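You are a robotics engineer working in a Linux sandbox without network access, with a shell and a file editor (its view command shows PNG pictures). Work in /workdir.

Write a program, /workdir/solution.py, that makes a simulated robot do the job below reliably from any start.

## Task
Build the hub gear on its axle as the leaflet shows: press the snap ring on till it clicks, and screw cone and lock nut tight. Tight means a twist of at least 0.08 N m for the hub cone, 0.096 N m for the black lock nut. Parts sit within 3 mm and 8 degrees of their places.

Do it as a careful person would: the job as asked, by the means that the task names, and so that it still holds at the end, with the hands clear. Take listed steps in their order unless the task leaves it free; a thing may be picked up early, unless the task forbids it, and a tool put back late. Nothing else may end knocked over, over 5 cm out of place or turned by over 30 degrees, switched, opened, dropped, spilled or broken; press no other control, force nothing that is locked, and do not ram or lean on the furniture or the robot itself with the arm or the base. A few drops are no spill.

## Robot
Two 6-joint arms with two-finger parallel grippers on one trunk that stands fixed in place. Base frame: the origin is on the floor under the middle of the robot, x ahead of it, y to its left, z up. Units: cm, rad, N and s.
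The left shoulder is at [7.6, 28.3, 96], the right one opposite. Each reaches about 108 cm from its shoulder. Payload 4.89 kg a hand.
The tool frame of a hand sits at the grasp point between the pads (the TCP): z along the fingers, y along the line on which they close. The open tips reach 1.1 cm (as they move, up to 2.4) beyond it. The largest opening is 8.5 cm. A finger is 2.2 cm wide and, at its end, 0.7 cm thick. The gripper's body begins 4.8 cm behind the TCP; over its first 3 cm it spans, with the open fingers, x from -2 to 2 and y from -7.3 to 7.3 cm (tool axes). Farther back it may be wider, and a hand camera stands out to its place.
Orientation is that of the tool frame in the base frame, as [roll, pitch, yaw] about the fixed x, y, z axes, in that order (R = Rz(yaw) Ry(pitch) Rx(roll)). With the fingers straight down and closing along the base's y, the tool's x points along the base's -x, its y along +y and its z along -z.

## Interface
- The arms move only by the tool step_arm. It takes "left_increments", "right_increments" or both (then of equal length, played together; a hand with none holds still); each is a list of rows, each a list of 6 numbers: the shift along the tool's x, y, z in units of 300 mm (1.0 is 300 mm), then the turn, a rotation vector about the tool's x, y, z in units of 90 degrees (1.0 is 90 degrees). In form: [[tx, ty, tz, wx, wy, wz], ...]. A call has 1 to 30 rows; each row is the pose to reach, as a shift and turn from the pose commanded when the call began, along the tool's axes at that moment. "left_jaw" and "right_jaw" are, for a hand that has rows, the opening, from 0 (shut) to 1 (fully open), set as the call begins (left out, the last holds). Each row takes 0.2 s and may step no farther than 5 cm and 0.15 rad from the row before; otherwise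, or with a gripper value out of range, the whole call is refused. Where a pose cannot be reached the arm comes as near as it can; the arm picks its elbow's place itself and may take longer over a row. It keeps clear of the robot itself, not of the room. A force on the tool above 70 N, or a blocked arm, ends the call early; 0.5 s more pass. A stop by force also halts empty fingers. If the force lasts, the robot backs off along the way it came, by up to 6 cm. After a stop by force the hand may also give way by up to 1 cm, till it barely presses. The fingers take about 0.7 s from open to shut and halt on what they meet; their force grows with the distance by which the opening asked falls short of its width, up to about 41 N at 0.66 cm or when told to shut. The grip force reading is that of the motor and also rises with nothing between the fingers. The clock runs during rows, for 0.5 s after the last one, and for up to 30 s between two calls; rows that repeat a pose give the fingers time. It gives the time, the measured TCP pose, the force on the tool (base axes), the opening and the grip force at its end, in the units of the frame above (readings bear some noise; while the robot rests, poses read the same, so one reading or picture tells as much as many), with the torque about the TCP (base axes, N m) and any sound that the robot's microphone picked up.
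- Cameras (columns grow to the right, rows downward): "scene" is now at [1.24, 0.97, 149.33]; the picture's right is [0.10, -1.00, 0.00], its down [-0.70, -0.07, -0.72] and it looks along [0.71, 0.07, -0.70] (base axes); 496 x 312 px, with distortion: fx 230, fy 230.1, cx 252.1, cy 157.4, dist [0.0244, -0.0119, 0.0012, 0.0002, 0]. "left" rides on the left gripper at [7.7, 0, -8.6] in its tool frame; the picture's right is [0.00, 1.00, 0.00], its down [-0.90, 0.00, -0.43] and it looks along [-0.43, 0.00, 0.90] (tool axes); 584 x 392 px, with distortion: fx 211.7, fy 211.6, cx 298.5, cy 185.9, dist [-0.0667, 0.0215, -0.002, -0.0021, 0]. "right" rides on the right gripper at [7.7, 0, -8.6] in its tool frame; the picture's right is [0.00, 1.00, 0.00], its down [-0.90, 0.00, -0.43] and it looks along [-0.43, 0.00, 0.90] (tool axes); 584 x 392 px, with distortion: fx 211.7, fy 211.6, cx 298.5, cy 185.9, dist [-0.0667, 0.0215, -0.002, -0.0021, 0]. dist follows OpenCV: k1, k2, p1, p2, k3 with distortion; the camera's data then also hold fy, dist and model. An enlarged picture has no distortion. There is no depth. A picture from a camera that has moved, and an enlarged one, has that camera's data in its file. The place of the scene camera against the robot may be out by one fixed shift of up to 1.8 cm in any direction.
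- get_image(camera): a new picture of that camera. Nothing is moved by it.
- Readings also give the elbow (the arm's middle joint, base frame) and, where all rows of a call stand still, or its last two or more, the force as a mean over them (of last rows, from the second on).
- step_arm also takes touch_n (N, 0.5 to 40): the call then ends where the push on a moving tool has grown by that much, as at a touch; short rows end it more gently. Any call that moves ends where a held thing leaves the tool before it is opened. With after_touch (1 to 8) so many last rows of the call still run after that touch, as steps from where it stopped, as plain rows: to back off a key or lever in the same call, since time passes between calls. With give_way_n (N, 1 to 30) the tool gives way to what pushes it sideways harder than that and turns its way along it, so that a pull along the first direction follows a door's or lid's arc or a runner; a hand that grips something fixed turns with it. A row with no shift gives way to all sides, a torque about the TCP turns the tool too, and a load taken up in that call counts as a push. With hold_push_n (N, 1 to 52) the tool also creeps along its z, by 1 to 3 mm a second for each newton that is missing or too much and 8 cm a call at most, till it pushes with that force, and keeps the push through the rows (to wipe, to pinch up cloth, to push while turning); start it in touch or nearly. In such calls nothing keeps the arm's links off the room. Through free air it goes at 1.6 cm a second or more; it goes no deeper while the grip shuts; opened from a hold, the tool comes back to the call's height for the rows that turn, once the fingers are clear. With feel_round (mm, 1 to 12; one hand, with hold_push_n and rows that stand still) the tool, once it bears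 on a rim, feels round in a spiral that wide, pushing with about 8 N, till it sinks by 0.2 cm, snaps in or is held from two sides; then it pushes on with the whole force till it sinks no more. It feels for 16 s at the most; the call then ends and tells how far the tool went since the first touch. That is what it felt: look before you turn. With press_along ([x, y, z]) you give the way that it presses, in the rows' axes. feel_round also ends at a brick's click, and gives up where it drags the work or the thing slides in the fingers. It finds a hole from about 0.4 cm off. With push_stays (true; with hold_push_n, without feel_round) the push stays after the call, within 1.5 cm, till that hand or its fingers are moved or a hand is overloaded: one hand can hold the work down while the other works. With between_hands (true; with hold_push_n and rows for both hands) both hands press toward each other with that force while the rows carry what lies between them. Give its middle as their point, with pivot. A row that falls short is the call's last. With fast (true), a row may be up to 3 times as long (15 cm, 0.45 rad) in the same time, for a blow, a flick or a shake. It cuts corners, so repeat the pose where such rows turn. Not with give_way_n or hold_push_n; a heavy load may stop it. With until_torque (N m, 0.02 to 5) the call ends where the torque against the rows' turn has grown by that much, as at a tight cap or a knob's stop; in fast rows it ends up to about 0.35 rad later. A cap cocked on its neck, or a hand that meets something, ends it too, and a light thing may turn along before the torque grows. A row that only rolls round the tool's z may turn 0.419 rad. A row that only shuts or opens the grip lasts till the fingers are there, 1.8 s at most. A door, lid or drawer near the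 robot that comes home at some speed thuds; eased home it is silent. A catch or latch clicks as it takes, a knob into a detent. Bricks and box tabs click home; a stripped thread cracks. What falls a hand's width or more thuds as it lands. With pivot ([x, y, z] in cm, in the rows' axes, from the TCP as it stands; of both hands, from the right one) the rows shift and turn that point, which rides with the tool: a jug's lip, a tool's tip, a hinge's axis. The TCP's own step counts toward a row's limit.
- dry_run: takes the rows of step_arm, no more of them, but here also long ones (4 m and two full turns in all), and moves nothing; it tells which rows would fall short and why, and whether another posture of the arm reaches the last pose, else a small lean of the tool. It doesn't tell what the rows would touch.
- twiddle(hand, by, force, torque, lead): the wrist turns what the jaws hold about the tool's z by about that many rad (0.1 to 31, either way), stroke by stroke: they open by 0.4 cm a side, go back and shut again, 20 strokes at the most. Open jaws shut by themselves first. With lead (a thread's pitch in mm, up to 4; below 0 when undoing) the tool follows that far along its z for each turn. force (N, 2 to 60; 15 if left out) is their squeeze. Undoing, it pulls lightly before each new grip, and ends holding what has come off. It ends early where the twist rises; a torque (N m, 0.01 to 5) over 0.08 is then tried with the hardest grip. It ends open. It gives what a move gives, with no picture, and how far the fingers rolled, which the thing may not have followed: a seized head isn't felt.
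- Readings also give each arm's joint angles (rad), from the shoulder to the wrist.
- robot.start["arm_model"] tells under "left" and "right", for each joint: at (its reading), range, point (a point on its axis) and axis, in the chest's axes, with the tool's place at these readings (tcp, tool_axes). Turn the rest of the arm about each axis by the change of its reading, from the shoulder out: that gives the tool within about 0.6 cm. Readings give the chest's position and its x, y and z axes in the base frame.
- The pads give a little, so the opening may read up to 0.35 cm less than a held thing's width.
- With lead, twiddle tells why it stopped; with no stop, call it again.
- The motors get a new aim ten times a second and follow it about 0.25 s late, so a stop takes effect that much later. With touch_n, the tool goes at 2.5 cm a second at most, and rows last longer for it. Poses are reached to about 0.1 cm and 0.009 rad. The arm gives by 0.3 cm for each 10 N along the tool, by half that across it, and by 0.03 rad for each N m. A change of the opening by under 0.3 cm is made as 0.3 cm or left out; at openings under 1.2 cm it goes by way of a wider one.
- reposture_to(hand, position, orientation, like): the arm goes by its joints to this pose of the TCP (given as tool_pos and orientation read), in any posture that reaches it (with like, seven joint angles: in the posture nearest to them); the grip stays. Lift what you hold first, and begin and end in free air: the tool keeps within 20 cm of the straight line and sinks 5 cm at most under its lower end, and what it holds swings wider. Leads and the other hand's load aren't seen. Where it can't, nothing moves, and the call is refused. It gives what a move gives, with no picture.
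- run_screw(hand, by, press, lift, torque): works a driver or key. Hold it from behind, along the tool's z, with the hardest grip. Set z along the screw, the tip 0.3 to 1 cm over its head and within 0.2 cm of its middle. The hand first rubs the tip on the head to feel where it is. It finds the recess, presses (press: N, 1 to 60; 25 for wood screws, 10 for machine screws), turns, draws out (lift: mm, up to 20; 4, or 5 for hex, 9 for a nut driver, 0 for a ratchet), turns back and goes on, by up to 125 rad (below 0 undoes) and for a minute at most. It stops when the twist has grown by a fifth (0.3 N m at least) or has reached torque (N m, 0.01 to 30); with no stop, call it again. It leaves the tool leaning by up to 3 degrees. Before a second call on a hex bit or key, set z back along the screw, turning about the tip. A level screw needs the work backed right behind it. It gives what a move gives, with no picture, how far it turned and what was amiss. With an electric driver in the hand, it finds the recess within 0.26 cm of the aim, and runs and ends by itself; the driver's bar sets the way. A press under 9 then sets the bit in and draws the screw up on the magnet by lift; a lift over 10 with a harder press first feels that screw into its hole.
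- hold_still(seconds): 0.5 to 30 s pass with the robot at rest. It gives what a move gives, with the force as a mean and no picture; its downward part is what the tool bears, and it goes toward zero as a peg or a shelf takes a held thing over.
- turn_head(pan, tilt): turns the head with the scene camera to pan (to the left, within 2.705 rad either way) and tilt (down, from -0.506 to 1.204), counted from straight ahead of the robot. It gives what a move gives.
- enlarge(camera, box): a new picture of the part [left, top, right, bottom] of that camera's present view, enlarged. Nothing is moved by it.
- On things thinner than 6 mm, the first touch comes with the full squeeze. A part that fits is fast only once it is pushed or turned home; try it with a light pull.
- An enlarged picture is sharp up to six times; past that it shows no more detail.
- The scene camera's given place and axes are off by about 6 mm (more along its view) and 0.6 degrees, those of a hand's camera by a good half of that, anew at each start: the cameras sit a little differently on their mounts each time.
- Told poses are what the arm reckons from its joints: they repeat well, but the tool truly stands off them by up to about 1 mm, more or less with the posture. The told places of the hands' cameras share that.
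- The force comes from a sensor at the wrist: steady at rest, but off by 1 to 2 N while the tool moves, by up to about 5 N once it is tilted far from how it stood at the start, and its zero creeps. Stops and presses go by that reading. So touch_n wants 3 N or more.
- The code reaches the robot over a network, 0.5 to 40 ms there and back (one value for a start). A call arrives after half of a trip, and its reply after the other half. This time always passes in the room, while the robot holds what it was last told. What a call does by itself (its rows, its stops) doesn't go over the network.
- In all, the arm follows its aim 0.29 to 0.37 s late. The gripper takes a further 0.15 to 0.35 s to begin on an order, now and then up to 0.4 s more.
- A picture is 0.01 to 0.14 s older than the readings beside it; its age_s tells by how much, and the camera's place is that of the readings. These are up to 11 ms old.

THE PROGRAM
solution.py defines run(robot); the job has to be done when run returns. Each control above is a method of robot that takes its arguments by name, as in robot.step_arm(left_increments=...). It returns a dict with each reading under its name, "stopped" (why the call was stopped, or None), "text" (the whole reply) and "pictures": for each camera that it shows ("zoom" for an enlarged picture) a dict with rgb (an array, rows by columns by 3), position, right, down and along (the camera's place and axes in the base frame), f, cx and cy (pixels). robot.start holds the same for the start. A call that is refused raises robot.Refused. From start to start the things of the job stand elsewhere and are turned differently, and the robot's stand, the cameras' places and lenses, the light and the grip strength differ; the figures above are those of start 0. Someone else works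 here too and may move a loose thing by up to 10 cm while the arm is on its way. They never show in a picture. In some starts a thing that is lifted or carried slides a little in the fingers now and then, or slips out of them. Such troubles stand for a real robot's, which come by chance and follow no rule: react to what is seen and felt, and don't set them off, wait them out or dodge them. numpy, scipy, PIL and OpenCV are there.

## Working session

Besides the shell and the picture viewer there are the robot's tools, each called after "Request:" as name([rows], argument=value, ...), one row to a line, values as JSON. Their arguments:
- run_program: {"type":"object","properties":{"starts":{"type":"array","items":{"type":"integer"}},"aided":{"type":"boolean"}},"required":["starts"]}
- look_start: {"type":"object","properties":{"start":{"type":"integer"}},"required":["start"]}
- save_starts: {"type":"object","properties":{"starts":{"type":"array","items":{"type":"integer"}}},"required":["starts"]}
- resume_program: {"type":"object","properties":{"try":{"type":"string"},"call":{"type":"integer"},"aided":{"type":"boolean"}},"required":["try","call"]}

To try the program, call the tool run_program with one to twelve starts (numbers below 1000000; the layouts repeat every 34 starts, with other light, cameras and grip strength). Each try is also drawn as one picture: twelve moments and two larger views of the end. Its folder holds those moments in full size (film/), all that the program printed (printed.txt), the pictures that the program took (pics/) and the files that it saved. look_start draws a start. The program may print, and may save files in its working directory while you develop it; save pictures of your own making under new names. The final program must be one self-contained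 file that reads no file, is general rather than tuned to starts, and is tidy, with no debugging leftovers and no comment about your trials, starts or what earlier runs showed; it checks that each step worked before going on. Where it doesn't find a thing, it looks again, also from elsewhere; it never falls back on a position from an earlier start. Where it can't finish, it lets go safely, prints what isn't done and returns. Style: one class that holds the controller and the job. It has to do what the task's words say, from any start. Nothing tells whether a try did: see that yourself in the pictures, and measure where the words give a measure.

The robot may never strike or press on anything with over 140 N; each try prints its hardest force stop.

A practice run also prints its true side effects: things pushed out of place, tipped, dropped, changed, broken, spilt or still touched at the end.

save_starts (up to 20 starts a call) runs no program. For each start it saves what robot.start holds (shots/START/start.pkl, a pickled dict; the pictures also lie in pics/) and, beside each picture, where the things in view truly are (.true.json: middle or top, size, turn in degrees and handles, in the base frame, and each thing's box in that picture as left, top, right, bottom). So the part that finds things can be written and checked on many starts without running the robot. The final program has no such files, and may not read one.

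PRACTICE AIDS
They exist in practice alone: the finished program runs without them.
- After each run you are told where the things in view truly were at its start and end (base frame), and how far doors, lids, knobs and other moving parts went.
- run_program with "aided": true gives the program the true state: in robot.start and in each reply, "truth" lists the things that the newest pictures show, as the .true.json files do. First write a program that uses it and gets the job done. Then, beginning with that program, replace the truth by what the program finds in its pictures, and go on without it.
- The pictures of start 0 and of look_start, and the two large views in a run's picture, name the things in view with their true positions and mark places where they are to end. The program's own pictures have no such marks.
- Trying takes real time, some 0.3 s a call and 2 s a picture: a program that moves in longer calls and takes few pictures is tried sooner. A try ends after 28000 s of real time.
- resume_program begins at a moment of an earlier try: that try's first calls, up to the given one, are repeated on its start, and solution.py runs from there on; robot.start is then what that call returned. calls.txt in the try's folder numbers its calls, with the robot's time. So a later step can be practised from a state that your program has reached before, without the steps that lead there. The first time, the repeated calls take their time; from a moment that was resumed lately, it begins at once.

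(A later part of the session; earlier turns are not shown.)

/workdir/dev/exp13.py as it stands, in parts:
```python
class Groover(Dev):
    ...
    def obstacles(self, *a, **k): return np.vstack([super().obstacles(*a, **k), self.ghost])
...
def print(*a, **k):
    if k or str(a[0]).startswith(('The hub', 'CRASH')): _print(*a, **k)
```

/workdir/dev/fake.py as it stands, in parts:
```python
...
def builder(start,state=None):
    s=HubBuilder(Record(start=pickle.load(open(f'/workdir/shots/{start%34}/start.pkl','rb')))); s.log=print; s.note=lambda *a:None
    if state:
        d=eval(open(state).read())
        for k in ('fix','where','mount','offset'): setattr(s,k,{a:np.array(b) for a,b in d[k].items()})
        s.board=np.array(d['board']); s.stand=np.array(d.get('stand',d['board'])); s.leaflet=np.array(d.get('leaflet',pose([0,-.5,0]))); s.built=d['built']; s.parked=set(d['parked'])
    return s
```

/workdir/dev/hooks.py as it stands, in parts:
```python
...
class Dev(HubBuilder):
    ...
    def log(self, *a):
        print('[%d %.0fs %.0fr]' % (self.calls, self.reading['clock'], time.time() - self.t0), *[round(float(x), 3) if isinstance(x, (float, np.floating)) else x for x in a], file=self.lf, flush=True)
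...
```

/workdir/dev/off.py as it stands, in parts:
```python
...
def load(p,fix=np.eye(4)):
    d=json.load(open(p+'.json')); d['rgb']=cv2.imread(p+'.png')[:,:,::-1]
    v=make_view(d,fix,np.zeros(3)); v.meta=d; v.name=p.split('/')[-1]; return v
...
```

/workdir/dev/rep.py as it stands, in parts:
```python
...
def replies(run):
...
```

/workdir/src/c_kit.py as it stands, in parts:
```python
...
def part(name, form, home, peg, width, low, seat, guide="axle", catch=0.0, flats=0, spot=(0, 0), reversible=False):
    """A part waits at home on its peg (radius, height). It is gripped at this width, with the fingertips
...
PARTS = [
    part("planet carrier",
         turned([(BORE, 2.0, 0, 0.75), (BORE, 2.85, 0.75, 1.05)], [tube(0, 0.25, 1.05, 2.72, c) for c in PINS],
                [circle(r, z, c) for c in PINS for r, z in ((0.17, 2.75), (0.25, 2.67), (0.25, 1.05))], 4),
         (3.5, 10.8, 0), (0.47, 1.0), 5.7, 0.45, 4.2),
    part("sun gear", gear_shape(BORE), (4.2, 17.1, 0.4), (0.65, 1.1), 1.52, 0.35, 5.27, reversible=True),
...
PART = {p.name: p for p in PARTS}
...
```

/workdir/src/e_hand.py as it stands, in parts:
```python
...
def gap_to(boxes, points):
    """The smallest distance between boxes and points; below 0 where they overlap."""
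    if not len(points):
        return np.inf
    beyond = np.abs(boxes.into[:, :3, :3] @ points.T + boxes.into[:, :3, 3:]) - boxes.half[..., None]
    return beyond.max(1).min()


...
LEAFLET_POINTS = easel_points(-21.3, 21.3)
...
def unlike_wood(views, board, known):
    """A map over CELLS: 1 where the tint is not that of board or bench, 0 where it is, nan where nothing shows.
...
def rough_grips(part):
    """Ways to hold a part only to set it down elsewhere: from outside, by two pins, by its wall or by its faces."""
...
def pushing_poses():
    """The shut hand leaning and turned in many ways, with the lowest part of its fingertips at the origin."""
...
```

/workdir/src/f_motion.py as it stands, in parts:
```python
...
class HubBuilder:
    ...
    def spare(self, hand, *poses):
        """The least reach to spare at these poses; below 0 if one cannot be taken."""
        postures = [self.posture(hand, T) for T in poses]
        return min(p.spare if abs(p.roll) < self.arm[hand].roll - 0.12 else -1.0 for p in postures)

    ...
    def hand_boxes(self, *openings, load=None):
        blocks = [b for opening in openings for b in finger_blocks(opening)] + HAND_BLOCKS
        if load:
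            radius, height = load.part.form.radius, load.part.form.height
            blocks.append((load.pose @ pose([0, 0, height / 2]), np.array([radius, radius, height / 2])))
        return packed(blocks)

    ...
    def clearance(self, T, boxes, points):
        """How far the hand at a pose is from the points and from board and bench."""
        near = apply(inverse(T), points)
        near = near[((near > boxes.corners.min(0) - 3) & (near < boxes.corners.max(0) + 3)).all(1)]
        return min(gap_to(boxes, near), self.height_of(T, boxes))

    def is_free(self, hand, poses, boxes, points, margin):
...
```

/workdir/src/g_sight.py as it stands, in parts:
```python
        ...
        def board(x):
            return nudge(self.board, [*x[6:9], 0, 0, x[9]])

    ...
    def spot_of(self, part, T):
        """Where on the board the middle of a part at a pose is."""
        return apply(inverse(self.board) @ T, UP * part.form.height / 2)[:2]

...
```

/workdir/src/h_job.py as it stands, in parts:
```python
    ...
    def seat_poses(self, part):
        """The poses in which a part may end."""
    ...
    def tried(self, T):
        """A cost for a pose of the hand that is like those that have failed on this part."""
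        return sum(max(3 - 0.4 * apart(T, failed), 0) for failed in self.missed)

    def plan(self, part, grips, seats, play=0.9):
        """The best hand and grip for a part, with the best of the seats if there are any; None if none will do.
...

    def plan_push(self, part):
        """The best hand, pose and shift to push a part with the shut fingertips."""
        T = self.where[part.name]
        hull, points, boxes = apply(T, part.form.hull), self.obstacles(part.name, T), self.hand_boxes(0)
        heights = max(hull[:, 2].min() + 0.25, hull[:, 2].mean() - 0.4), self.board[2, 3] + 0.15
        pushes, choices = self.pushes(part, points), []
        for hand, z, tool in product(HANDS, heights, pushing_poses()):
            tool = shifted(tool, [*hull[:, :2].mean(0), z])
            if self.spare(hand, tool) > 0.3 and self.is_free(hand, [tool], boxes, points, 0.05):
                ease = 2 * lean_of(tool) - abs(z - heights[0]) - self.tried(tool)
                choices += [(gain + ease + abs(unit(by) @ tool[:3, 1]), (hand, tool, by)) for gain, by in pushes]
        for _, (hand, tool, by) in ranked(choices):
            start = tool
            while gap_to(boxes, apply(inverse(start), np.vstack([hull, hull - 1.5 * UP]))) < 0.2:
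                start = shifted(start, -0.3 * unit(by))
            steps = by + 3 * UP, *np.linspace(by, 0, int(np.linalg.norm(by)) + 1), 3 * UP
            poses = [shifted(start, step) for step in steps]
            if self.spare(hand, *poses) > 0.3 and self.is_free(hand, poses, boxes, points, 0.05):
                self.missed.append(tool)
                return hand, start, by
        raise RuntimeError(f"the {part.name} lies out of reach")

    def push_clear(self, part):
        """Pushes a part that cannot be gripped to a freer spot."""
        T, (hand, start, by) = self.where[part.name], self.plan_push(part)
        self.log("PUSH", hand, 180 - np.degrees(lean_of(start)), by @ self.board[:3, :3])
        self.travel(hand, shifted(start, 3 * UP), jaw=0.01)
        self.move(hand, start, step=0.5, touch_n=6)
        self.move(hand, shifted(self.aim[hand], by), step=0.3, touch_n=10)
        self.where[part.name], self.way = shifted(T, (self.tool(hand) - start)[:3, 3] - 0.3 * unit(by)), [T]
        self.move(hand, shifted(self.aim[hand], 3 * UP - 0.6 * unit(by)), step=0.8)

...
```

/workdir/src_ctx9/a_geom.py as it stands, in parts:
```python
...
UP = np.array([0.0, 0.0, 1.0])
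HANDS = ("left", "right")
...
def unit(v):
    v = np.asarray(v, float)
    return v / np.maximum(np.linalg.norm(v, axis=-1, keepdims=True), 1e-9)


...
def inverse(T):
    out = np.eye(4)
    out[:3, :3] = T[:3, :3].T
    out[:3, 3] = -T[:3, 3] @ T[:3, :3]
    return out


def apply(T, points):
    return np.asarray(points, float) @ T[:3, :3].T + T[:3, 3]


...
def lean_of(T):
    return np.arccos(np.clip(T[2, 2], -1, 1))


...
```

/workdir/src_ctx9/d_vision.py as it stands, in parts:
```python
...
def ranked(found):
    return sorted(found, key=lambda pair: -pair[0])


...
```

View /workdir/pics/m.png

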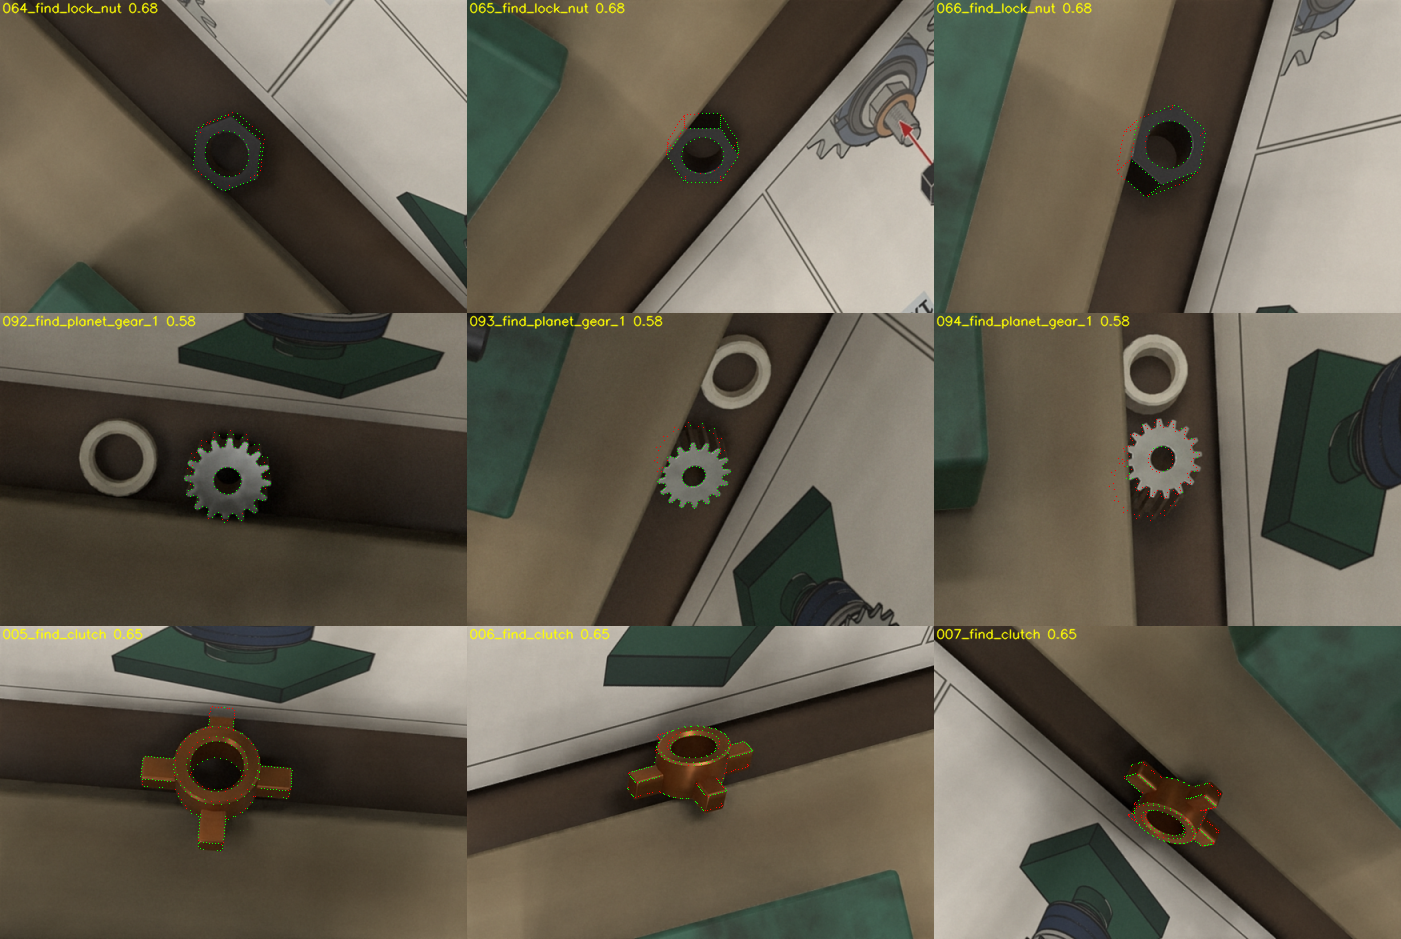

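```bash
cd /workdir && sed -n '/^\[197 /,/^\[290/p' runs/029_start0/log.txt | grep -v "^\[[34]" | uniq -f4 | cut -c1-200 | head -14; echo ...; sed -n '/^\[452 /,/^\[6/p' runs/029_start0/log.txt | uniq -f4| cut -c1-230 | head -24; sed -n 150,282p src/g_sight.py
```

```text
[197 542s 879r] 025_find_lock_nut 0.716 [ 8.63  -3.384  0.03 ] 14.756
[197 542s 902r] PUSH right 32.0 [  0. -21.   0.]
[204 590s 975r] TROUBLE rough 
[212 602s 986r] 028_find_lock_nut 0.266 [  8.844 -22.438  -1.261] 27.182
[228 623s 1037r] candidates [(np.float64(0.84), [8.5, -22.2]), (np.float64(0.42), [-3.8, -3.3]), (np.float64(0.19), [1.8, -0.5]), (np.float64(0.5), [3.1, -27.6]), (np.float64(0.39), [10.8, -14.5])]
[234 650s 1058r] 031_find_lock_nut 0.563 [  8.479 -22.235  -1.151] 0.0
[234 650s 1078r] PUSH right 0.0 [ 0. -3.  0.]
[239 680s 1098r] TROUBLE rough 
[247 692s 1109r] 034_find_lock_nut 0.0 [  7.862 -23.592  -0.94 ] 73.165
[255 704s 1142r] candidates [(np.float64(0.81), [8.5, -22.3]), (np.float64(0.51), [-11.4, -22.9]), (np.float64(0.47), [3.1, -27.6])]
[262 730s 1159r] 037_find_lock_nut 0.563 [  8.466 -22.225  -1.142] 0.0
[262 730s 1170r] PUSH right 0.0 [ 0. -3.  0.]
[266 755s 1184r] TROUBLE rough 
[274 770s 1201r] 040_find_lock_nut 0.0 [  8.603 -23.974  -1.166] 0.0
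...
[452 1271s 1906r] 078_find_planet_gear_1 0.693 [ 8.497  0.135 -0.451] 11.446
[452 1271s 1925r] PUSH left 20.0 [-0. 24.  0.]
[460 1326s 1967r] TROUBLE rough 
[468 1344s 1981r] 081_find_planet_gear_1 0.0 [ 8.177 23.102  1.418] 0.0
[484 1366s 2035r] candidates [(np.float64(0.12), [2.2, 0.1]), (np.float64(0.05), [-3.2, -3.5]), (0.0, [8.5, 2.6]), (np.float64(0.2), [15.9, 16.1]), (np.float64(0.16), [15.8, 13.6])]
[490 1394s 2055r] 084_find_planet_gear_1 0.066 [15.145 15.047  1.478] 0.0
[529 1469s 2154r] candidates [(np.float64(0.23), [4.5, 0.4]), (np.float64(0.16), [-3.1, -4.2]), (np.float64(0.16), [8.4, -22.2]), (np.float64(0.22), [11.6, -2.2]), (np.float64(0.16), [11.9, -14.6])]
[537 1512s 2182r] 087_find_planet_gear_1 0.0 [ 3.983  1.457 -0.802] 0.0
[546 1545s 2204r] 090_find_planet_gear_1 0.125 [11.989 -2.891  1.569] 5.935
[546 1545s 2204r] TROUBLE the planet gear 1 is not to be found 
[554 1566s 2222r] 093_find_planet_gear_1 0.0 [ 8.938  1.066 -1.006] 74.683
[562 1581s 2252r] candidates [(np.float64(0.19), [-3.6, -3.6]), (np.float64(0.13), [2.2, -0.2]), (0.0, [8.6, 2.5]), (np.float64(0.23), [22.3, 2.6]), (np.float64(0.16), [11.7, -3.0])]
[568 1604s 2266r] 096_find_planet_gear_1 0.031 [-3.996 -4.186  1.125] 0.0
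[571 1616s 2274r] 099_find_planet_gear_1 0.0 [21.355  1.876 -1.2  ] 0.0
[610 1689s 2383r] candidates [(np.float64(0.15), [8.3, -22.2]), (np.float64(0.14), [1.8, -0.3]), (np.float64(0.06), [22.3, 21.4]), (np.float64(0.12), [10.7, -15.2]), (0.0, [15.7, 14.7])]
            raise RuntimeError(f"the {hand} camera does not show the parts on their pegs")

        def board(x):
            return nudge(self.board, [*x[6:9], 0, 0, x[9]])

        def misses(x):
            rows = [pixels(view, apply(inverse(view.told @ pose(x[:3], x[3:6])) @ board(x), point)) - uv
                    for view, point, uv in seen]
            return np.r_[np.ravel(rows), x[:3] / 1.2, x[3:6] / 0.016,
                         (board(x)[2, 3] - BENCH_HEIGHT - BOARD_THICKNESS) / 0.15]

        x = least_squares(misses, np.zeros(10), loss="soft_l1").x
        self.log("calibrated", hand, x, len(seen), misses(x).std(), np.abs(misses(x)).max())
        self.fix[hand] = pose(x[:3], x[3:6])
        for view in views:
            view.camera = view.told @ self.fix[hand]
            blind_fingers(view, *view.hand)
        return board(x)


    # ------------------------------------------------------------ finding parts

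    def nearest_hand(self, point):
        return min(HANDS, key=lambda hand: np.linalg.norm(point - self.arm[hand].base) + 5 * (hand in self.parked))

    def take_stock(self, views):
        """Notes where the parts lie; those that have left their pegs are told apart, the large ones first."""
        self.where = {p.name: self.board @ p.home for p in LANDMARKS}
        for names in (LOOSE[:4], LOOSE[4:]):
            chart = unlike_wood(views, self.board, self.things())
            options = [[recognise(views, self.board, form, spot) for spot in spots_in(chart, form.radius, 5)]
                       + [(0.2, None)] for form in (PART[name].form for name in names)]
            choices = [choice for choice in product(*options)
                       if all(np.linalg.norm((a - b)[:2, 3]) > 1.7
                              for a, b in combinations([T for _, T in choice if T is not None], 2))]
            choice = max(choices, key=lambda pairs: sum(score for score, _ in pairs))
            self.where.update({name: T for name, (_, T) in zip(names, choice) if T is not None})
            for name, (score, T) in zip(names, choice): self.log("stock", name, score, T is not None and ((inverse(self.board) @ T)[:3, 3], np.degrees(lean_of(T))))

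    def views_of(self, spots, directions, distance, radius):
        """Views of spots on the board from directions, both in its frame, as far as the arms can get them."""
        views = []
        for spot, direction in product(spots, directions):
            point = apply(self.board, [*spot, ground(spot) + 0.6])
            hand = self.nearest_hand(point)
            try:
                self.view_from(hand, point, self.board[:3, :3] @ direction, distance)
            except RuntimeError:
                continue
            views.append(self.look(hand, point, radius))
        return views

    def spot_of(self, part, T):
        """Where on the board the middle of a part at a pose is."""
        return apply(inverse(self.board) @ T, UP * part.form.height / 2)[:2]

    def is_another(self, part, T):
        """Whether a pose found for a part lies largely within, or right under, other parts."""
        inside = np.zeros(len(part.form.hull), bool)
        for name in set(self.where) - {part.name}:
            points, tubes = apply(inverse(self.where[name]) @ T, part.form.hull)[:, None], PART[name].form.tubes
            radii = np.linalg.norm(points[..., :2] - tubes[:, 4:6], axis=2)
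            inside |= ((radii > tubes[:, 0] - 0.15) & (radii < tubes[:, 1] + 0.15)
                       & (points[..., 2] > tubes[:, 2] - 1.0) & (points[..., 2] < tubes[:, 3] - 0.05)).any(1)
        return inside.mean() > 0.35

    def identify(self, part, views, spot):
        """How well a part shows at a spot, and its pose; other parts and wooden pegs do not count."""
        for view in views:
            view.screens = [(PART[name].form, T) for name, T in self.where.items()
                            if np.linalg.norm(self.spot_of(PART[name], T) - spot) < 6]
        score, T = recognise(views, self.board, part.form, spot)
        covered = np.linalg.norm(CELLS - self.spot_of(part, T), axis=2) < part.form.radius
        wooden = score < 0.45 and (unlike_wood(views, self.board, [])[covered] < 0.3).sum() > 0.75 * covered.sum()
        return 0.0 if wooden or self.is_another(part, T) else score, T

    def likely_spots(self, part, area):
        """Looks over an area of the bench; gives the spots where a part may lie, by its tint or by its outline."""
        spots = sorted(grid(*np.clip(area, [-12, -12, -36, -36], [11, 11, 30, 30]), 14), key=lambda spot: spot[1])
        views = self.views_of(spots, [UP], 27, 9)
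        tinted, outlined = spots_in(unlike_wood(views, self.board, self.things()), part.form.radius, 6), []
        hits = [hit for view, spin in product(views, spins(part.form, 3)) for hit in slide(
            view, part.form, placed(spin, on_plane(view, view.size / 2, self.board[2, 3] + 0.8)), 280, count=4)]
        for _, T in ranked(hits):
            spot = self.spot_of(part, T)
            if (within(spot, BENCH_AREA) and not self.is_another(part, T)
                    and all(np.linalg.norm(spot - old) > 1 for old in tinted + outlined)):
                outlined.append(spot)
        found = [pair for spots, count in ((tinted, 3), (outlined[:6], 2))
                 for pair in ranked(self.identify(part, views, spot) for spot in spots)[:count]]
        self.log("candidates", [(round(score, 2), self.spot_of(part, T).round(1).tolist()) for score, T in found])
        return [self.spot_of(part, T) for score, T in found if score > 0.18]

    def find(self, part):
        """Looks closely at a part where it was; if it is not there, along its way and then all over the bench."""
        last = self.where.pop(part.name, self.way[0] if self.way else self.board @ part.home)
        x, y = np.transpose([self.spot_of(part, T) for T in (last, *self.way)])
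        score, T = 0.0, None
        for area in (None, (x.min() - 5, x.max() + 5, y.min() - 4, y.max() + 4), BENCH_AREA):
            for spot in self.likely_spots(part, area) if area else [self.spot_of(part, last)]:
                if score < 0.45 - 2 * part.form.wire:
                    views = self.views_of([spot], [[0.2, 0, 1], [-0.35, 0.5, 1], [-0.35, -0.5, 1]], 17,
                                          part.form.radius + 1.4)
                    found = self.identify(part, views, spot)
                    for view in views: self.note("find " + part.name, view, part.form, found[1], found[0], (inverse(self.board) @ found[1])[:3, 3], np.degrees(lean_of(found[1])))
                    score, T = best([(score, T), found])
            if score > (0.35 if area else 0.45) - 2 * part.form.wire:
                self.where[part.name] = T
                return
        raise RuntimeError(f"the {part.name} is not to be found")

    def find_stand(self):
        """Looks whether the stand has slid, and if so moves along all that is known to be on it."""
        point, views = apply(self.stand, UP * 6), []
        hand = self.nearest_hand(point)
        for side in (-0.3, 0.3):
            self.view_from(hand, point, self.board[:3, :3] @ [-0.2, side, 1], 25)
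            views.append(self.look(hand, point, 7))
            views[-1].screens = self.stack("axle")
        score, T = best(locate(views, STAND, self.stand @ pose(turn=UP * yaw), [2, 2, 0, 0, 0, 0.2], 4.0)
                        for yaw in np.linspace(-0.3, 0.3, 9))
        for view in views: self.note("stand", view, STAND, T, score, (T - self.stand)[:3, 3], np.degrees(yaw_of(inverse(self.stand) @ T)))
        if score > 0.35 and apart(T, self.stand) > 0.35:
            carried = [name for name, known in self.where.items() if self.on_stand(known)]
            self.where.update({name: T @ inverse(self.stand) @ self.where[name] for name in carried})
            self.stand = T

    def find_neighbours(self, part):
        """Looks anew at the loose parts near this one, in case one has been moved into the way."""
        for name in set(LOOSE) & set(self.where) - {part.name, *self.built}:
            if np.linalg.norm((self.where[name] - self.where[part.name])[:3, 3]) < 15:
                self.find(PART[name])
```

```bash
cd /workdir && cat dev/mc.py; cat dev/fake.py | head -40; grep -c . runs/029_start0/calls.txt; ls runs/029_start0/pics | awk -F_ '$1>=469 && $1<=484'
```

```text
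exec(open('/workdir/dev/fake.py').read())
import traceback
def locate(views,form,guess,*a,**k): return .8,guess.copy()
settle=locate; kept_in_range=lambda v,f,T,g:T
KS=[k for k in range(20) if k!=11]; B={k:builder(k,f'data/state{k}.txt') for k in KS}
_print=print; OUT=[]
def print(*a,**k): OUT.append(' '.join(str(np.round(x,1)) if isinstance(x,(float,np.ndarray)) else str(x) for x in a))
for seed in range(int(sys.argv[1]),int(sys.argv[2])):
    rng=np.random.default_rng(seed); k=int(rng.choice(KS)); OUT.clear()
    s=builder(k,f'data/state{k}.txt'); s.parked=set(); t0=time.time(); S=Record(tw=0,rows=0,calls=0,w=1,slip=set(),part=PARTS[0])
    s.board=s.stand=s.board@pose([*rng.uniform(-2.5,2.5,2),0],UP*rng.uniform(-.04,.04)); s.leaflet=pose([0,rng.normal(-.2,.8),0])
    s.where={p.name:s.board@p.home for p in LANDMARKS}
    for n in LOOSE:
        while True:
            b=B[int(rng.choice(KS))]; T=inverse(b.board)@b.where[n]
            if np.linalg.norm((T-PART[n].home)[:2,3])>.6 and T[0,3]>6: T=shifted(T,[0,rng.uniform(-1,1),0])
            if seed>=1000:
                xy=PART[n].home[:2,3]+rng.uniform(-18,18,2); r=PART[n].form.radius; T=set_down(PART[n].form,pose([*xy,0],UP*rng.uniform(0,6.3))); H=apply(T,PART[n].form.hull)
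                if np.ptp(ground(H))>0 or T[2,3]>1 or not within(xy,(-16.3,13,-36,34),-.6*r) or (xy[0]+r>7.7 and abs(xy[1])<23+r) or cKDTree(PEG_POINTS[:,:2]).query(xy)[0]<r+.1: continue
            if seed>=2000:
                side=np.sign(PART[n].home[1,3]); xy=np.array([rng.uniform(11,21), rng.uniform(21+r+.5,34-.6*r) if side>0 else rng.uniform(-37.5+r+.5,-21.6-r-.5)])
                if n!=LOOSE[seed%6]: T=inverse(B[k].board)@B[k].where[n]; T=T if T[0,3]<5 else PART[n].home
                else: T=set_down(PART[n].form,pose([*xy,0],UP*rng.uniform(0,6.3)))
                break
            if all(np.linalg.norm(s.spot_of(PART[m],U)-s.spot_of(PART[n],s.board@T))>PART[m].form.radius+PART[n].form.radius+.3 for m,U in s.where.items()): break
        s.where[n]=s.board@T
    s.log=lambda *a: a[0] in ('ASIDE',) and print(*a); s.truth=lambda p:''; s.map_bench=lambda:None; s.take_stock=lambda v:None
    def snap(n): S.part=PART[n]; S.tw=0; S.w=S.part.width
    s.snapshot=snap; W=dict(s.where); s.aim={h:s.tool(h) for h in HANDS}
    def recognise(views,board,form,spot): return .8,W[S.part.name]
    s.find_stand=lambda:None
    s.look=lambda h,p,r: Record(camera=s.camera_pose(h,s.tool(h)))
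    def order(c,**a):
        r=dict(stopped=None); S.calls+=1
        for h in HANDS:
            if h+'_increments' in a:
                P=[s.aim[h]]+[s.aim[h]@pose(np.array(x[:3])*30,np.array(x[3:])*np.pi/2) for x in a[h+'_increments']]; S.rows+=len(P)-1
                for x,y in zip(P,P[1:]):
                    d=inverse(x)@y
                    if np.linalg.norm(d[:3,3])>5 or np.linalg.norm(turn_of(d))>.15: print('STEP',S.part.name,np.linalg.norm(d[:3,3]),np.linalg.norm(turn_of(d)))
                if s.spare(h,*P[1:])<0.05: print('REACH',S.part.name,s.spare(h,*P[1:]),[f.name for f in traceback.extract_stack()[-5:-1]])
                r[h+'_tool_pos']=P[-1][:3,3]-s.offset[h]; r[h+'_orientation']=Rotation.from_matrix(P[-1][:3,:3]).as_euler('xyz')
                if h+'_jaw' in a: r[h+'_gripper_width']=max(a[h+'_jaw']*OPEN,S.w if abs(a[h+'_jaw']*OPEN-3.5)>.01 else 0); r[h+'_grip_force']=30*(a[h+'_jaw']*OPEN<S.w); r[h+'_wrist_torque']=[0,0,.2*(a[h+'_jaw']==0)]
                if 'hold_push_n' in a: s.sounds+='snap'
                if s.held[h] and S.part.name in S.slip and len(P)>12: S.slip.discard(S.part.name); r['stopped']='x'
        if c=='twiddle':
            S.tw+=a['by']; r['fingers rolled']=a['by']; r['stopped']='twist' if S.tw>37 else None; h=a['hand']
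            r[h+'_orientation']=Rotation.from_matrix((s.tool(h)@pose(turn=UP*a['by']))[:3,:3]).as_euler('xyz')
        s.reading.update(r); return dict(s.reading)
    s.order=order; take=s.take
    def tk(p,plan): S.w=plan.width; return take(p,plan)
    s.take=tk
    for h in HANDS: s.park(h)
    s.find=lambda p:None; s.log=lambda *a: a[0] in ('ASIDE','PLAN','PUSH') and print(*a)
    for p in PARTS:
        snap(p.name)
        if (p.name in LOOSE or os.environ.get('ALL')) and (seed<2000 or p.name==LOOSE[seed%6]):
            T=s.where[p.name]; OUT.clear(); ok='ok'
            try: s.persist(s.mount_part,p)
            except RuntimeError as e: ok='FAIL'; s.held=dict.fromkeys(HANDS)
            _print(seed,k,ok,p.name,s.spot_of(p,T).round(1),'%.0f'%np.degrees(lean_of(T)),T[:2,3].round(0),'::',' | '.join(OUT).replace(p.name,'')[:420],flush=True)
        s.where[p.name]=s.seat_poses(p)[0]; s.built.append(p.name)
# offline HubBuilder with a fake robot
exec(open('/workdir/dev/rep.py').read())
exec(''.join(open(f).read() for f in sorted(glob.glob('/workdir/src/[f-y]_*.py'))))
def builder(start,state=None):
    s=HubBuilder(Record(start=pickle.load(open(f'/workdir/shots/{start%34}/start.pkl','rb')))); s.log=print; s.note=lambda *a:None
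    if state:
        d=eval(open(state).read())
        for k in ('fix','where','mount','offset'): setattr(s,k,{a:np.array(b) for a,b in d[k].items()})
        s.board=np.array(d['board']); s.stand=np.array(d.get('stand',d['board'])); s.leaflet=np.array(d.get('leaflet',pose([0,-.5,0]))); s.built=d['built']; s.parked=set(d['parked'])
    return s
1040
469_zoom.json
469_zoom.png
471_zoom.json
471_zoom.png
482_zoom.json
482_zoom.png
```

```bash
cd /workdir && cat src/d_vision.py
```

```text
# ---------------------------------------------------------------- pictures

def find_edges(rgb, blur=1.0):
    """Sub-pixel edge points of a picture and the angles of their normals."""
    image = cv2.GaussianBlur(np.sqrt(rgb.astype(np.float32) + 10), (0, 0), blur)
    gx, gy = (cv2.Scharr(image, cv2.CV_32F, *order) / 32 for order in ((1, 0), (0, 1)))
    xx, yy, xy = (gx * gx).sum(2), (gy * gy).sum(2), (gx * gy).sum(2)
    angle = 0.5 * np.arctan2(2 * xy, xx - yy)
    strength = np.sqrt(np.hypot(xx - yy, 2 * xy))
    v, u = np.indices(strength.shape, dtype=np.float32)
    du, dv = np.cos(angle), np.sin(angle)
    far_back, back, on, far_on = (
        cv2.remap(strength, u + k * du, v + k * dv, cv2.INTER_LINEAR, borderMode=cv2.BORDER_REPLICATE)
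        for k in (-3, -1, 1, 3))
    grain = max(1.4 * np.percentile(strength, 30), 0.02)
    ridge = (strength > back) & (strength >= on) & (strength > 2.0 * grain + np.minimum(far_back, far_on))
    _, labels, stats, _ = cv2.connectedComponentsWithStats(ridge.astype(np.uint8))
    ridge &= (stats[labels, cv2.CC_STAT_AREA] >= 8) | (strength > 7 * grain)
    step = 0.5 * (back - on)[ridge] / (back + on - 2 * strength)[ridge]
    return np.column_stack([u[ridge] + step * du[ridge], v[ridge] + step * dv[ridge]]), angle[ridge]


def make_view(picture, fix, offset):
    """A picture without distortion, with its edges and its camera's told and corrected pose."""
    rgb = np.ascontiguousarray(picture["rgb"], np.uint8)
    f, cx, cy = picture["f"], picture["cx"], picture["cy"]
    if picture.get("dist") is not None:
        lens = np.array([[f, 0, cx], [0, picture.get("fy", f), cy], [0, 0, 1]])
        ideal = np.array([[f, 0, cx], [0, f, cy], [0, 0, 1]])
        maps = cv2.initUndistortRectifyMap(lens, np.array(picture["dist"], float), None, ideal,
                                           rgb.shape[1::-1], cv2.CV_32FC1)
        rgb = cv2.remap(rgb, *maps, cv2.INTER_CUBIC, borderMode=cv2.BORDER_REPLICATE)
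    told = shifted(told_camera(picture), offset)
    points, angles = find_edges(rgb)
    return Record(rgb=rgb, f=f, centre=np.array([cx, cy]) - 0.5, size=np.array(rgb.shape[1::-1]), told=told,
                  camera=told @ fix, points=points, angles=angles, blind=np.zeros(rgb.shape[:2], np.uint8),
                  screens=[], trees={}, maps={})


def told_camera(picture):
    axes = np.column_stack([picture["right"], picture["down"], picture["along"]])
    return pose(picture["position"], Rotation.from_matrix(axes).as_rotvec())


def pixels(view, points):
    """Where points given in the camera's frame lie in the picture."""
    return view.f * points[..., :2] / np.maximum(points[..., 2:], 0.3) + view.centre


def project(view, points):
    return pixels(view, apply(inverse(view.camera), points))


def on_plane(view, uv, z):
    """The points at height z that lie at these pixels."""
    flat = (np.asarray(uv, float) - view.centre) / view.f
    rays = flat @ view.camera[:3, :2].T + view.camera[:3, 2]
    return view.camera[:3, 3] + rays * (z - view.camera[2, 3]) / np.minimum(rays[..., 2:], -1e-3)


def in_sight(view, uv):
    inside = ((uv > 3) & (uv < view.size - 4)).all(-1)
    u, v = np.clip(np.rint(uv), 0, view.size - 1).astype(int).T
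    return inside & (view.blind[v, u] == 0)


def outline(view, form, relative):
    """The edges of a shape at a pose in the camera's frame: points, pixels and their normals' angles."""
    rows = seen_edges(form, inverse(relative)[:3, 3])
    points = apply(relative, rows[:, :3])
    uv = pixels(view, points)
    keep = in_sight(view, uv)
    for other, T in view.screens:
        into = inverse(T) @ view.camera
        keep &= ~hidden(other.tubes, apply(into, points), into[:3, 3])
    rows, uv = rows[keep], uv[keep]
    along = pixels(view, apply(relative, rows[:, :3] + 0.01 * rows[:, 3:])) - uv
    return rows[:, :3], uv, np.arctan2(along[:, 0], -along[:, 1])


def nearest_edges(view, uv, angles, reach):
    """For each pixel the nearest edge point that runs the same way, and whether one lies within reach."""
    def keyed(where, angle):
        return np.column_stack([where, around(1.3 * reach, 2 * angle)])

    if not len(uv) or not len(view.points):
        return uv, np.zeros(len(uv), bool)
    if reach not in view.trees:
        view.trees[reach] = cKDTree(keyed(view.points, view.angles))
    distance, index = view.trees[reach].query(keyed(uv, angles), distance_upper_bound=reach)
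    found = np.isfinite(distance)
    return view.points[np.where(found, index, 0)], found


def edge_maps(view, cell):
    """Per direction, a coarse picture of how near an edge of that direction is."""
    if cell not in view.maps:
        width, height = view.size // cell + 2
        u, v = np.clip(np.rint(view.points / cell), 0, None).astype(int).T
        maps = []
        for k in range(12):
            mine = np.abs(wrap(view.angles - k * np.pi / 12, np.pi)) < 0.3
            free = np.ones((height, width), np.uint8)
            free[v[mine], u[mine]] = 0
            near = np.exp(-0.4 * np.minimum(cv2.distanceTransform(free, cv2.DIST_L2, 3), 9) ** 2)
            maps.append(near - 0.7 * cv2.blur(near, (13, 13)))
        view.maps[cell] = np.array(maps)
    return view.maps[cell]


def all_round(angles, counts):
    """The sum of counts for edges at these angles, lessened as they run one way: a straight line counts nothing."""
    return np.sqrt(np.abs(counts.sum(-1) ** 2 - np.abs(counts @ np.exp(2j * angles)) ** 2))


def slide(view, form, T, span, cell=2, count=1):
    """Slides a shape's outline up to span pixels over a picture; gives the best (score, pose) pairs."""
    _, uv, angles = outline(view, form, inverse(view.camera) @ T)
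    if len(uv) < 10:
        return []
    chosen = np.linspace(0, len(uv) - 1, min(len(uv), 120)).astype(int)
    maps, n = edge_maps(view, cell), int(span / cell) + 1
    sums = np.zeros((12, 2 * n + 1, 2 * n + 1), np.float32)
    directions = np.rint(angles[chosen] * 12 / np.pi).astype(int) % 12
    for (u, v), k in zip(np.rint(uv[chosen] / cell).astype(int).tolist(), directions.tolist()):
        patch = maps[k, max(v - n, 0):v + n + 1, max(u - n, 0):u + n + 1]
        top, left = max(n - v, 0), max(n - u, 0)
        sums[k, top:top + patch.shape[0], left:left + patch.shape[1]] += patch
    total = all_round(np.arange(12) * np.pi / 12, np.maximum(sums, 0).transpose(1, 2, 0))
    middle = apply(T, [0, 0, form.height / 2])
    found = []
    for _ in range(count):
        v, u = np.unravel_index(total.argmax(), total.shape)
        there = on_plane(view, project(view, middle) + cell * np.array([u - n, v - n]), middle[2])
        found.append((total[v, u] / len(chosen), shifted(T, there - middle)))
        total[max(v - 2, 0):v + 3, max(u - 2, 0):u + 3] = -np.inf
    return found


def fit(sightings, slack, reaches=(5, 5, 3, 3, 2, 2, 1.5, 1.5)):
    """Finds the numbers x that lay outlines on edges.

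    sightings(x) lists (view, shape, pose in the camera's frame); slack is how far each x may well be from 0.
    """
    slack = np.asarray(slack, float)
    x, free = np.zeros(len(slack)), np.flatnonzero(slack)
    for reach in reaches:
        nudged = [sightings(x + 1e-4 * np.eye(len(x))[i]) for i in free]
        normal, pull = np.diag(slack[free] ** -2.0), -x[free] / slack[free] ** 2
        for k, (view, form, relative) in enumerate(sightings(x)):
            points, uv, angles = outline(view, form, relative)
            edge, found = nearest_edges(view, uv, angles, reach)
            points, uv, across = points[found], uv[found], around(1, angles[found])
            miss = ((edge[found] - uv) * across).sum(1)
            slope = np.column_stack([((pixels(view, apply(other[k][2], points)) - uv) * across).sum(1) / 1e-4
                                     for other in nudged])
            weight = 0.3 / (1 + (miss / (0.35 * reach)) ** 2) / reach
            normal += slope.T @ (slope * weight[:, None])
            pull += slope.T @ (miss * weight)
        x[free] += np.linalg.solve(normal, pull)
    return x


def match(sightings):
    """The share of the outlines that lies on edges; it is less where hardly any of them show."""
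    matched = shown = whole = 0.0
    for view, form, relative in sightings:
        _, uv, angles = outline(view, form, relative)
        matched += all_round(angles, nearest_edges(view, uv, angles, 1.5)[1])
        shown += all_round(angles, np.ones(len(angles)))
        whole += len(seen_edges(form, inverse(relative)[:3, 3]))
    return matched / max(shown, 0.3 * whole, 20)


def ranked(found):
    return sorted(found, key=lambda pair: -pair[0])


def best(found):
    return ranked(found)[0]


def nudge(T, x, height=0.0):
    """A pose shifted by x[:3] and turned by x[3:] about the point at this height on its own z."""
    middle = apply(T, [0, 0, height])
    return pose(middle + x[:3], x[3:6]) @ shifted(T, -middle)


def settle(views, form, T, slack, **options):
    """Refines a part's pose in some views; gives (match, pose)."""
    def sightings(x):
        return [(view, form, inverse(view.camera) @ nudge(T, x, form.height / 2)) for view in views]

    x = fit(sightings, slack, **options)
    return match(sightings(x)), nudge(T, x, form.height / 2)


def kept_in_range(view, form, T, guess):
    """One view tells the distance of a small part poorly: moves its pose along the ray toward the guess."""
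    middle = apply(T, UP * form.height / 2)
    ray = unit(middle - view.camera[:3, 3])
    weights, trust = ray / np.square([0.08, 0.08, 0.12]), (form.radius / (0.14 + 3 * form.wire)) ** 2
    return shifted(T, ray * (weights @ (apply(guess, UP * form.height / 2) - middle)) / (weights @ ray + trust))


def locate(views, form, guess, slack, span=0.4):
    """Finds a shape within span of a guessed pose; gives (match, pose)."""
    scale = views[0].f / apply(inverse(views[0].camera), guess[:3, 3])[2]
    cell = int(np.clip(scale / 22, 2, 5))
    starts = [guess] + [T for _, T in slide(views[0], form, guess, span * scale, cell, count=2)]
    reaches = (2.5 * cell, 2.5 * cell, 1.5 * cell, 1.5 * cell, cell, cell, 2, 1.5)
    return best(settle(views, form, T, slack, reaches=reaches) for T in starts)
```

```bash
cd /workdir && python3 - <<'E'
import re
for d,lo,hi in (('runs/029_start3',895,1110),('runs/029_start11',96,200),('runs/029_start22',431,545)):
    t=open(d+'/replies.txt').read().split('## ')[1:]
    for b in t:
        n=int(b.split()[0])
        if lo<=n<=hi and "'touch_n': 10" in b:
            h='left' if 'left_incr' in b else 'right'
            g=lambda k: re.search(h+'_'+k+r': (.*)',b)[1]
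            odd=[l for l in b.split('\n')[1:] if l and not l.startswith(('clock','left','right','chest','head'))]
            print(d[-7:],n,g('tool_pos'),g('contact_force'),str(odd)[:110])
E
```

```text
_start3 901 [95.0, 4.22, 78.22] [-3.0, -1.1, -2.4] ["stopped in row 21 (right hand): the force on the tool changed by as much as was asked; the commanded pose no
_start3 932 [95.73, -0.8, 78.23] [0.0, 3.7, 1.6] []
_start3 933 [96.4, -7.73, 78.22] [-1.0, -1.3, -0.5] ["stopped in row 30 (right hand): the force on the tool changed by as much as was asked; the commanded pose no
_start3 948 [96.15, -8.98, 78.18] [-1.6, 3.4, 3.6] []
_start3 964 [96.22, -10.7, 77.96] [-5.0, 1.6, -4.9] []
_start3 991 [96.16, -8.43, 77.93] [-4.7, 0.5, -5.7] []
_start3 1021 [96.19, -8.58, 77.97] [-1.9, 1.2, 0.4] []
_start3 1051 [96.21, -8.4, 77.95] [-4.5, 1.2, -4.6] []
_start3 1080 [96.3, -8.56, 77.88] [-2.3, 2.0, 0.7] []
start11 99 [84.45, -12.74, 77.75] [0.3, -0.2, 0.1] ["stopped in row 30 (right hand): the force on the tool changed by as much as was asked; the commanded pose no
start11 131 [84.45, -18.55, 77.98] [0.7, 0.5, -0.4] []
start11 132 [83.79, -25.74, 77.92] [0.4, 0.8, -0.3] []
start11 133 [83.44, -29.53, 77.93] [0.7, 0.8, -0.3] []
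start11 164 [84.31, -18.62, 77.97] [0.2, 0.6, -0.2] []
start11 165 [83.74, -25.71, 77.9] [0.5, 0.9, -0.5] []
start11 166 [83.37, -29.57, 77.93] [0.4, 0.9, -0.1] []
start11 196 [84.0, -20.96, 78.04] [-2.7, 1.6, -0.8] []
start11 197 [83.43, -28.05, 78.05] [-2.9, 1.2, -1.1] []
start11 198 [83.07, -31.9, 78.05] [-2.7, 0.8, -0.8] []
start22 434 [83.53, 27.05, 77.97] [-0.4, 0.4, 1.0] ["stopped in row 17 (left hand): the force on the tool changed by as much as was asked; the commanded pose now
start22 448 [83.63, 29.41, 78.42] [0.0, 0.4, 1.6] ["stopped in row 16 (left hand): the force on the tool changed by as much as was asked; the commanded pose now
start22 475 [82.52, 33.0, 77.24] [0.1, -1.8, 1.4] []
start22 476 [80.97, 39.21, 77.32] [-1.6, -4.8, 2.9] []
start22 489 [80.3, 41.22, 77.22] [0.9, 1.1, -0.1] []
start22 503 [80.6, 39.8, 77.5] [0.3, -3.1, 4.3] []
start22 516 [80.24, 42.07, 77.26] [0.5, 3.7, 2.1] []
start22 529 [80.83, 40.0, 77.12] [0.1, 0.7, 0.2] []
start22 543 [80.18, 42.33, 77.24] [-1.1, 2.7, 2.8] []
```

```bash
cd /workdir && cp -r src src_ctx10 && python3 - <<'E'
s=open('src/h_job.py').read()
old=s[s.index('    def plan_push(self, part):'):s.index('    def push_clear(self, part):')]
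new='''    def touching_poses(self, hull, points, boxes):
        """Poses in which the shut fingertips reach well into the place of a part, each as low as it can be."""
        middle, bottom, top = hull.mean(0), hull[:, 2].min(), hull[:, 2].max()
        overlap, close = min(0.3, 0.4 * (top - bottom)), points[np.linalg.norm(points - middle, axis=1) < 4]
        heights = np.arange(max(bottom + overlap - 0.02, middle[2] - 0.4), top - overlap, 0.15)[:8]
        places = [[*middle[:2], z] + x * self.board[:3, 0] for z, x in product(heights, (0, 0.2, -0.2))]
        for tool in pushing_poses():
            for T in (shifted(tool, place) for place in places):
                if self.clearance(T, boxes, close) > 0.05 and gap_to(boxes, apply(inverse(T), hull)) < -overlap:
                    yield (T - tool)[2, 3] - heights[0], T
                    break

    def plan_push(self, part):
        """The best hand, pose and shift to push a part with the shut fingertips."""
        T = self.where[part.name]
        hull, points, boxes = apply(T, part.form.hull), self.obstacles(part.name, T), self.hand_boxes(0)
        pushes, choices = self.pushes(part, points), []
        for hand, (raised, tool) in product(HANDS, self.touching_poses(hull, points, boxes)):
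            if self.spare(hand, tool) > 0.3 and self.is_free(hand, [tool], boxes, points, 0.05):
                ease = 2 * lean_of(tool) - 3 * raised - self.tried(tool)
                choices += [(gain + ease + abs(unit(by) @ tool[:3, 1]), (hand, tool, by)) for gain, by in pushes]
        for _, (hand, tool, by) in ranked(choices):
            start = tool
            while gap_to(boxes, apply(inverse(start), np.vstack([hull, hull - 1.5 * UP]))) < 0.2:
                start = shifted(start, -0.3 * unit(by))
            steps = by + 3 * UP, *np.linspace(by, 0, int(np.linalg.norm(by)) + 1), 3 * UP
            poses = [shifted(start, step) for step in steps]
            if self.spare(hand, *poses) > 0.3 and self.is_free(hand, poses, boxes, points, 0):
                self.missed.append(tool)
                return hand, start, by
        raise RuntimeError(f"the {part.name} lies out of reach")

'''
s=s.replace(old,new).replace("step=0.3, touch_n=10)\n        self.where[part.name], self.way","step=0.3, touch_n=7)\n        self.where[part.name], self.way")
open('src/h_job.py','w').write(s)
s=open('src/g_sight.py').read()
s=s.replace("""        wooden = score < 0.45 and (unlike_wood(views, self.board, [])[covered] < 0.3).sum() > 0.75 * covered.sum()
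""","""        leaflet = apply(self.board @ self.leaflet, LEAFLET_POINTS)
        wooden = score < 0.45 and np.mean(unlike_wood(views, self.board, [leaflet])[covered] < 0.3) > 0.75
""")
s=s.replace("np.mean(unlike_wood(views, self.board, [leaflet])[covered] < 0.3) > 0.75","(unlike_wood(views, self.board, [leaflet])[covered] < 0.3).sum() > 0.75 * covered.sum()")
s=s.replace("""        leaflet = apply(self.board @ self.leaflet, LEAFLET_POINTS)
        wooden = score < 0.45 and (unlike_wood(views, self.board, [leaflet])[covered] < 0.3).sum() > 0.75 * covered.sum()
""","""        tints = unlike_wood(views, self.board, [apply(self.board @ self.leaflet, LEAFLET_POINTS)])[covered]
        wooden = score < 0.45 and (tints < 0.3).sum() > 0.75 * len(tints)
""")
open('src/g_sight.py','w').write(s)
E
cat > dev/g029.py <<'E'
exec(open('/workdir/dev/fake.py').read())
import re
for d in sorted(glob.glob('/workdir/runs/029_start*')):
    k=int(d.split('start')[1])
    if sys.argv[1:] and str(k) not in sys.argv[1:]: continue
    st=min(glob.glob(d+'/state_*.txt'),key=lambda f:int(f.split('_')[-1][:-4])); seen={}
    for l in open(d+'/log.txt'):
        m=re.search(r' (\d+_find_(\w+)) ([\d.]+) \[ *([-\d.]+)',l)
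        if m and float(m[3])>.42 and float(m[4])>7:
            name=m[2].replace('_',' '); T=pickle.load(open(f'{d}/{m[1]}.pkl','rb'))['T']; p=PART[name]
            mid=apply(T,UP*p.form.height/2)
            if any(np.linalg.norm(mid-o)<2 and abs(mid[2]-o[2])<.25 for o in seen.setdefault(name,[])): continue
            seen[name].append(mid)
            s=builder(k,st); s.log=lambda *a:None; s.built=[]
            for q in PARTS[:PARTS.index(p)]: s.where[q.name]=s.seat_poses(q)[0]; s.built.append(q.name)
            s.where[name]=T; t0=time.time(); g=rough_grips(p); H=apply(inverse(s.board)@T,p.form.hull)
            pl=s.plan(p,g,[]) or s.plan(p,g,[],play=.45)
            if pl: o='GRIP'
            else:
                try:
                    h,a,by=s.plan_push(p); o='PUSH %s lean %.0f low %.2f'%((by@s.board[:3,:3])[:2].round(0),180-np.degrees(lean_of(a)),apply(inverse(s.board)@a,s.hand_boxes(0).corners)[:,2].min())
                except RuntimeError: o='OOR'
            print(k,name,s.spot_of(p,T).round(1),'z %.1f..%.1f'%(H[:,2].min(),H[:,2].max()),o,'%.0fs'%(time.time()-t0),flush=True)
E
(python3 dev/g029.py 0 11 14 18 > /tmp/a.txt 2>&1 &  python3 dev/g029.py 22 29 3 6 > /tmp/b.txt 2>&1; wait); cat /tmp/a.txt /tmp/b.txt
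```

```text
0 hub cone [ 8.5 -3.6] z -0.3..1.5 GRIP 0s
0 clutch [ 7.7 -2.5] z -0.1..1.0 PUSH [ 0. -6.] lean 20 low 0.16 4s
0 clutch [ 7.8 -8.1] z -0.1..1.0 PUSH [-0.  3.] lean 10 low 0.17 5s
0 lock nut [ 8.5 -3.4] z -0.2..1.0 PUSH [  0. -22.] lean 20 low 0.11 6s
0 lock nut [  8.5 -22.2] z -1.2..-0.4 OOR 3s
0 planet gear 1 [8.4 0.2] z -0.6..0.7 PUSH [-0. 24.] lean 20 low -0.18 7s
11 clutch [ 8.4 -1.3] z -1.2..1.0 PUSH [ -0. -22.] lean 10 low -0.17 4s
11 clutch [ 9.  -5.9] z -1.1..0.6 PUSH [ -0. -18.] lean 32 low -0.70 4s
11 lock nut [8.6 3.2] z -1.2..-0.4 OOR 5s
11 hub cone [9. 2.] z -1.2..0.9 PUSH [ 0. 24.] lean 45 low -0.65 7s
11 hub cone [ 8.9 22. ] z -1.3..0.8 PUSH [0. 3.] lean 20 low -0.76 4s
11 hub cone [ 8.9 19.6] z -1.3..0.8 PUSH [0. 6.] lean 45 low -0.76 5s
11 hub cone [ 8.5 23.4] z -1.7..-0.3 OOR 5s
14 sun gear [ 8.5 -3.1] z -1.2..-0.2 OOR 3s
14 lock washer [ 8.7 -2.1] z -1.3..0.4 OOR 6s
14 lock washer [ 11.4 -10.4] z 1.6..3.4 OOR 4s
14 planet gear 3 [ 8.5 -3.1] z -1.2..-0.2 OOR 3s
14 planet gear 3 [8.6 2.4] z -1.2..-0.2 OOR 4s
14 hub cone [ 8.8 -1.3] z -1.1..0.7 OOR 4s
18 planet gear 3 [8.4 3.8] z -0.5..0.9 GRIP 0s
18 lock nut [8.2 3.7] z -1.2..0.4 PUSH [-0. 21.] lean 32 low -0.16 6s
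18 lock nut [ 8.2 24. ] z -1.2..0.4 GRIP 0s
18 sun gear [ 8.4 -1.8] z -0.3..0.7 GRIP 1s
18 planet gear 1 [8.4 1.9] z -0.5..0.8 PUSH [-0. 22.] lean 20 low -0.18 9s
22 spring collar [ 9.  -3.1] z -1.2..-0.8 OOR 6s
22 clutch [8.4 1.5] z -1.1..1.0 PUSH [-0. 19.] lean 32 low -0.45 3s
22 clutch [8.8 3.9] z -1.2..0.7 PUSH [ 0. 16.] lean 0 low -0.62 3s
22 clutch [ 8.7 16.3] z -1.2..0.8 PUSH [-0.  4.] lean 20 low -0.60 3s
22 clutch [ 8.7 14. ] z -1.1..0.7 PUSH [-0.  6.] lean 20 low -0.62 3s
22 clutch [ 8.9 15.9] z -1.2..-0.3 GRIP 0s
22 planet gear 1 [ 8.4 -3.1] z -1.2..-0.2 PUSH [-0. 24.] lean 10 low -0.95 6s
22 lock washer [8.6 1.9] z -1.2..-1.0 OOR 7s
29 lock washer [8.  3.4] z -1.3..0.5 PUSH [-0. 11.] lean 45 low -0.32 9s
29 clutch spring [ 8.4 -3.1] z -0.7..1.3 GRIP 6s
29 planet gear 1 [ 8.4 -1.6] z -0.4..0.8 PUSH [  0. -24.] lean 10 low -0.13 7s
29 planet gear 1 [  8.8 -25. ] z -1.2..0.4 GRIP 0s
29 spring collar [8.8 3.9] z -0.1..0.6 OOR 7s
3 lock washer [ 8.5 -1.3] z -1.2..0.3 OOR 7s
3 lock washer [ 8.6 -1.2] z -1.3..-0.2 OOR 8s
3 clutch [ 8.4 -3.4] z -1.2..1.0 PUSH [  0. -22.] lean 32 low -0.28 3s
3 clutch [ 8.5 -5.9] z -1.1..0.9 PUSH [ -0. -20.] lean 32 low -0.35 4s
3 clutch [  8.8 -18.3] z -1.1..0.7 PUSH [-0. -8.] lean 45 low -0.40 4s
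6 lock washer [ 8.5 -3.7] z -1.3..0.2 OOR 4s
6 clutch [ 7.8 -2.8] z -0.1..1.1 PUSH [-0. -3.] lean 20 low 0.17 4s
6 clutch [ 7.9 -6.6] z -0.1..1.0 PUSH [0. 3.] lean 20 low 0.18 4s
6 clutch [ 8.  -8.8] z -0.7..1.2 PUSH [ -0. -15.] lean 45 low -0.18 3s
6 clutch [  8.9 -11.9] z -1.1..0.6 PUSH [ -0. -14.] lean 45 low -0.27 4s
6 sun gear [ 15.3 -11.9] z 1.1..2.9 OOR 2s
6 sun gear [ 8.6 -1.1] z -1.2..0.4 OOR 5s
6 sun gear [8.6 0.7] z -1.2..-0.2 OOR 4s
6 planet gear 3 [8.4 2.5] z -1.2..-0.2 OOR 4s
6 planet gear 3 [8.6 0.5] z -1.2..-0.2 OOR 4s
```

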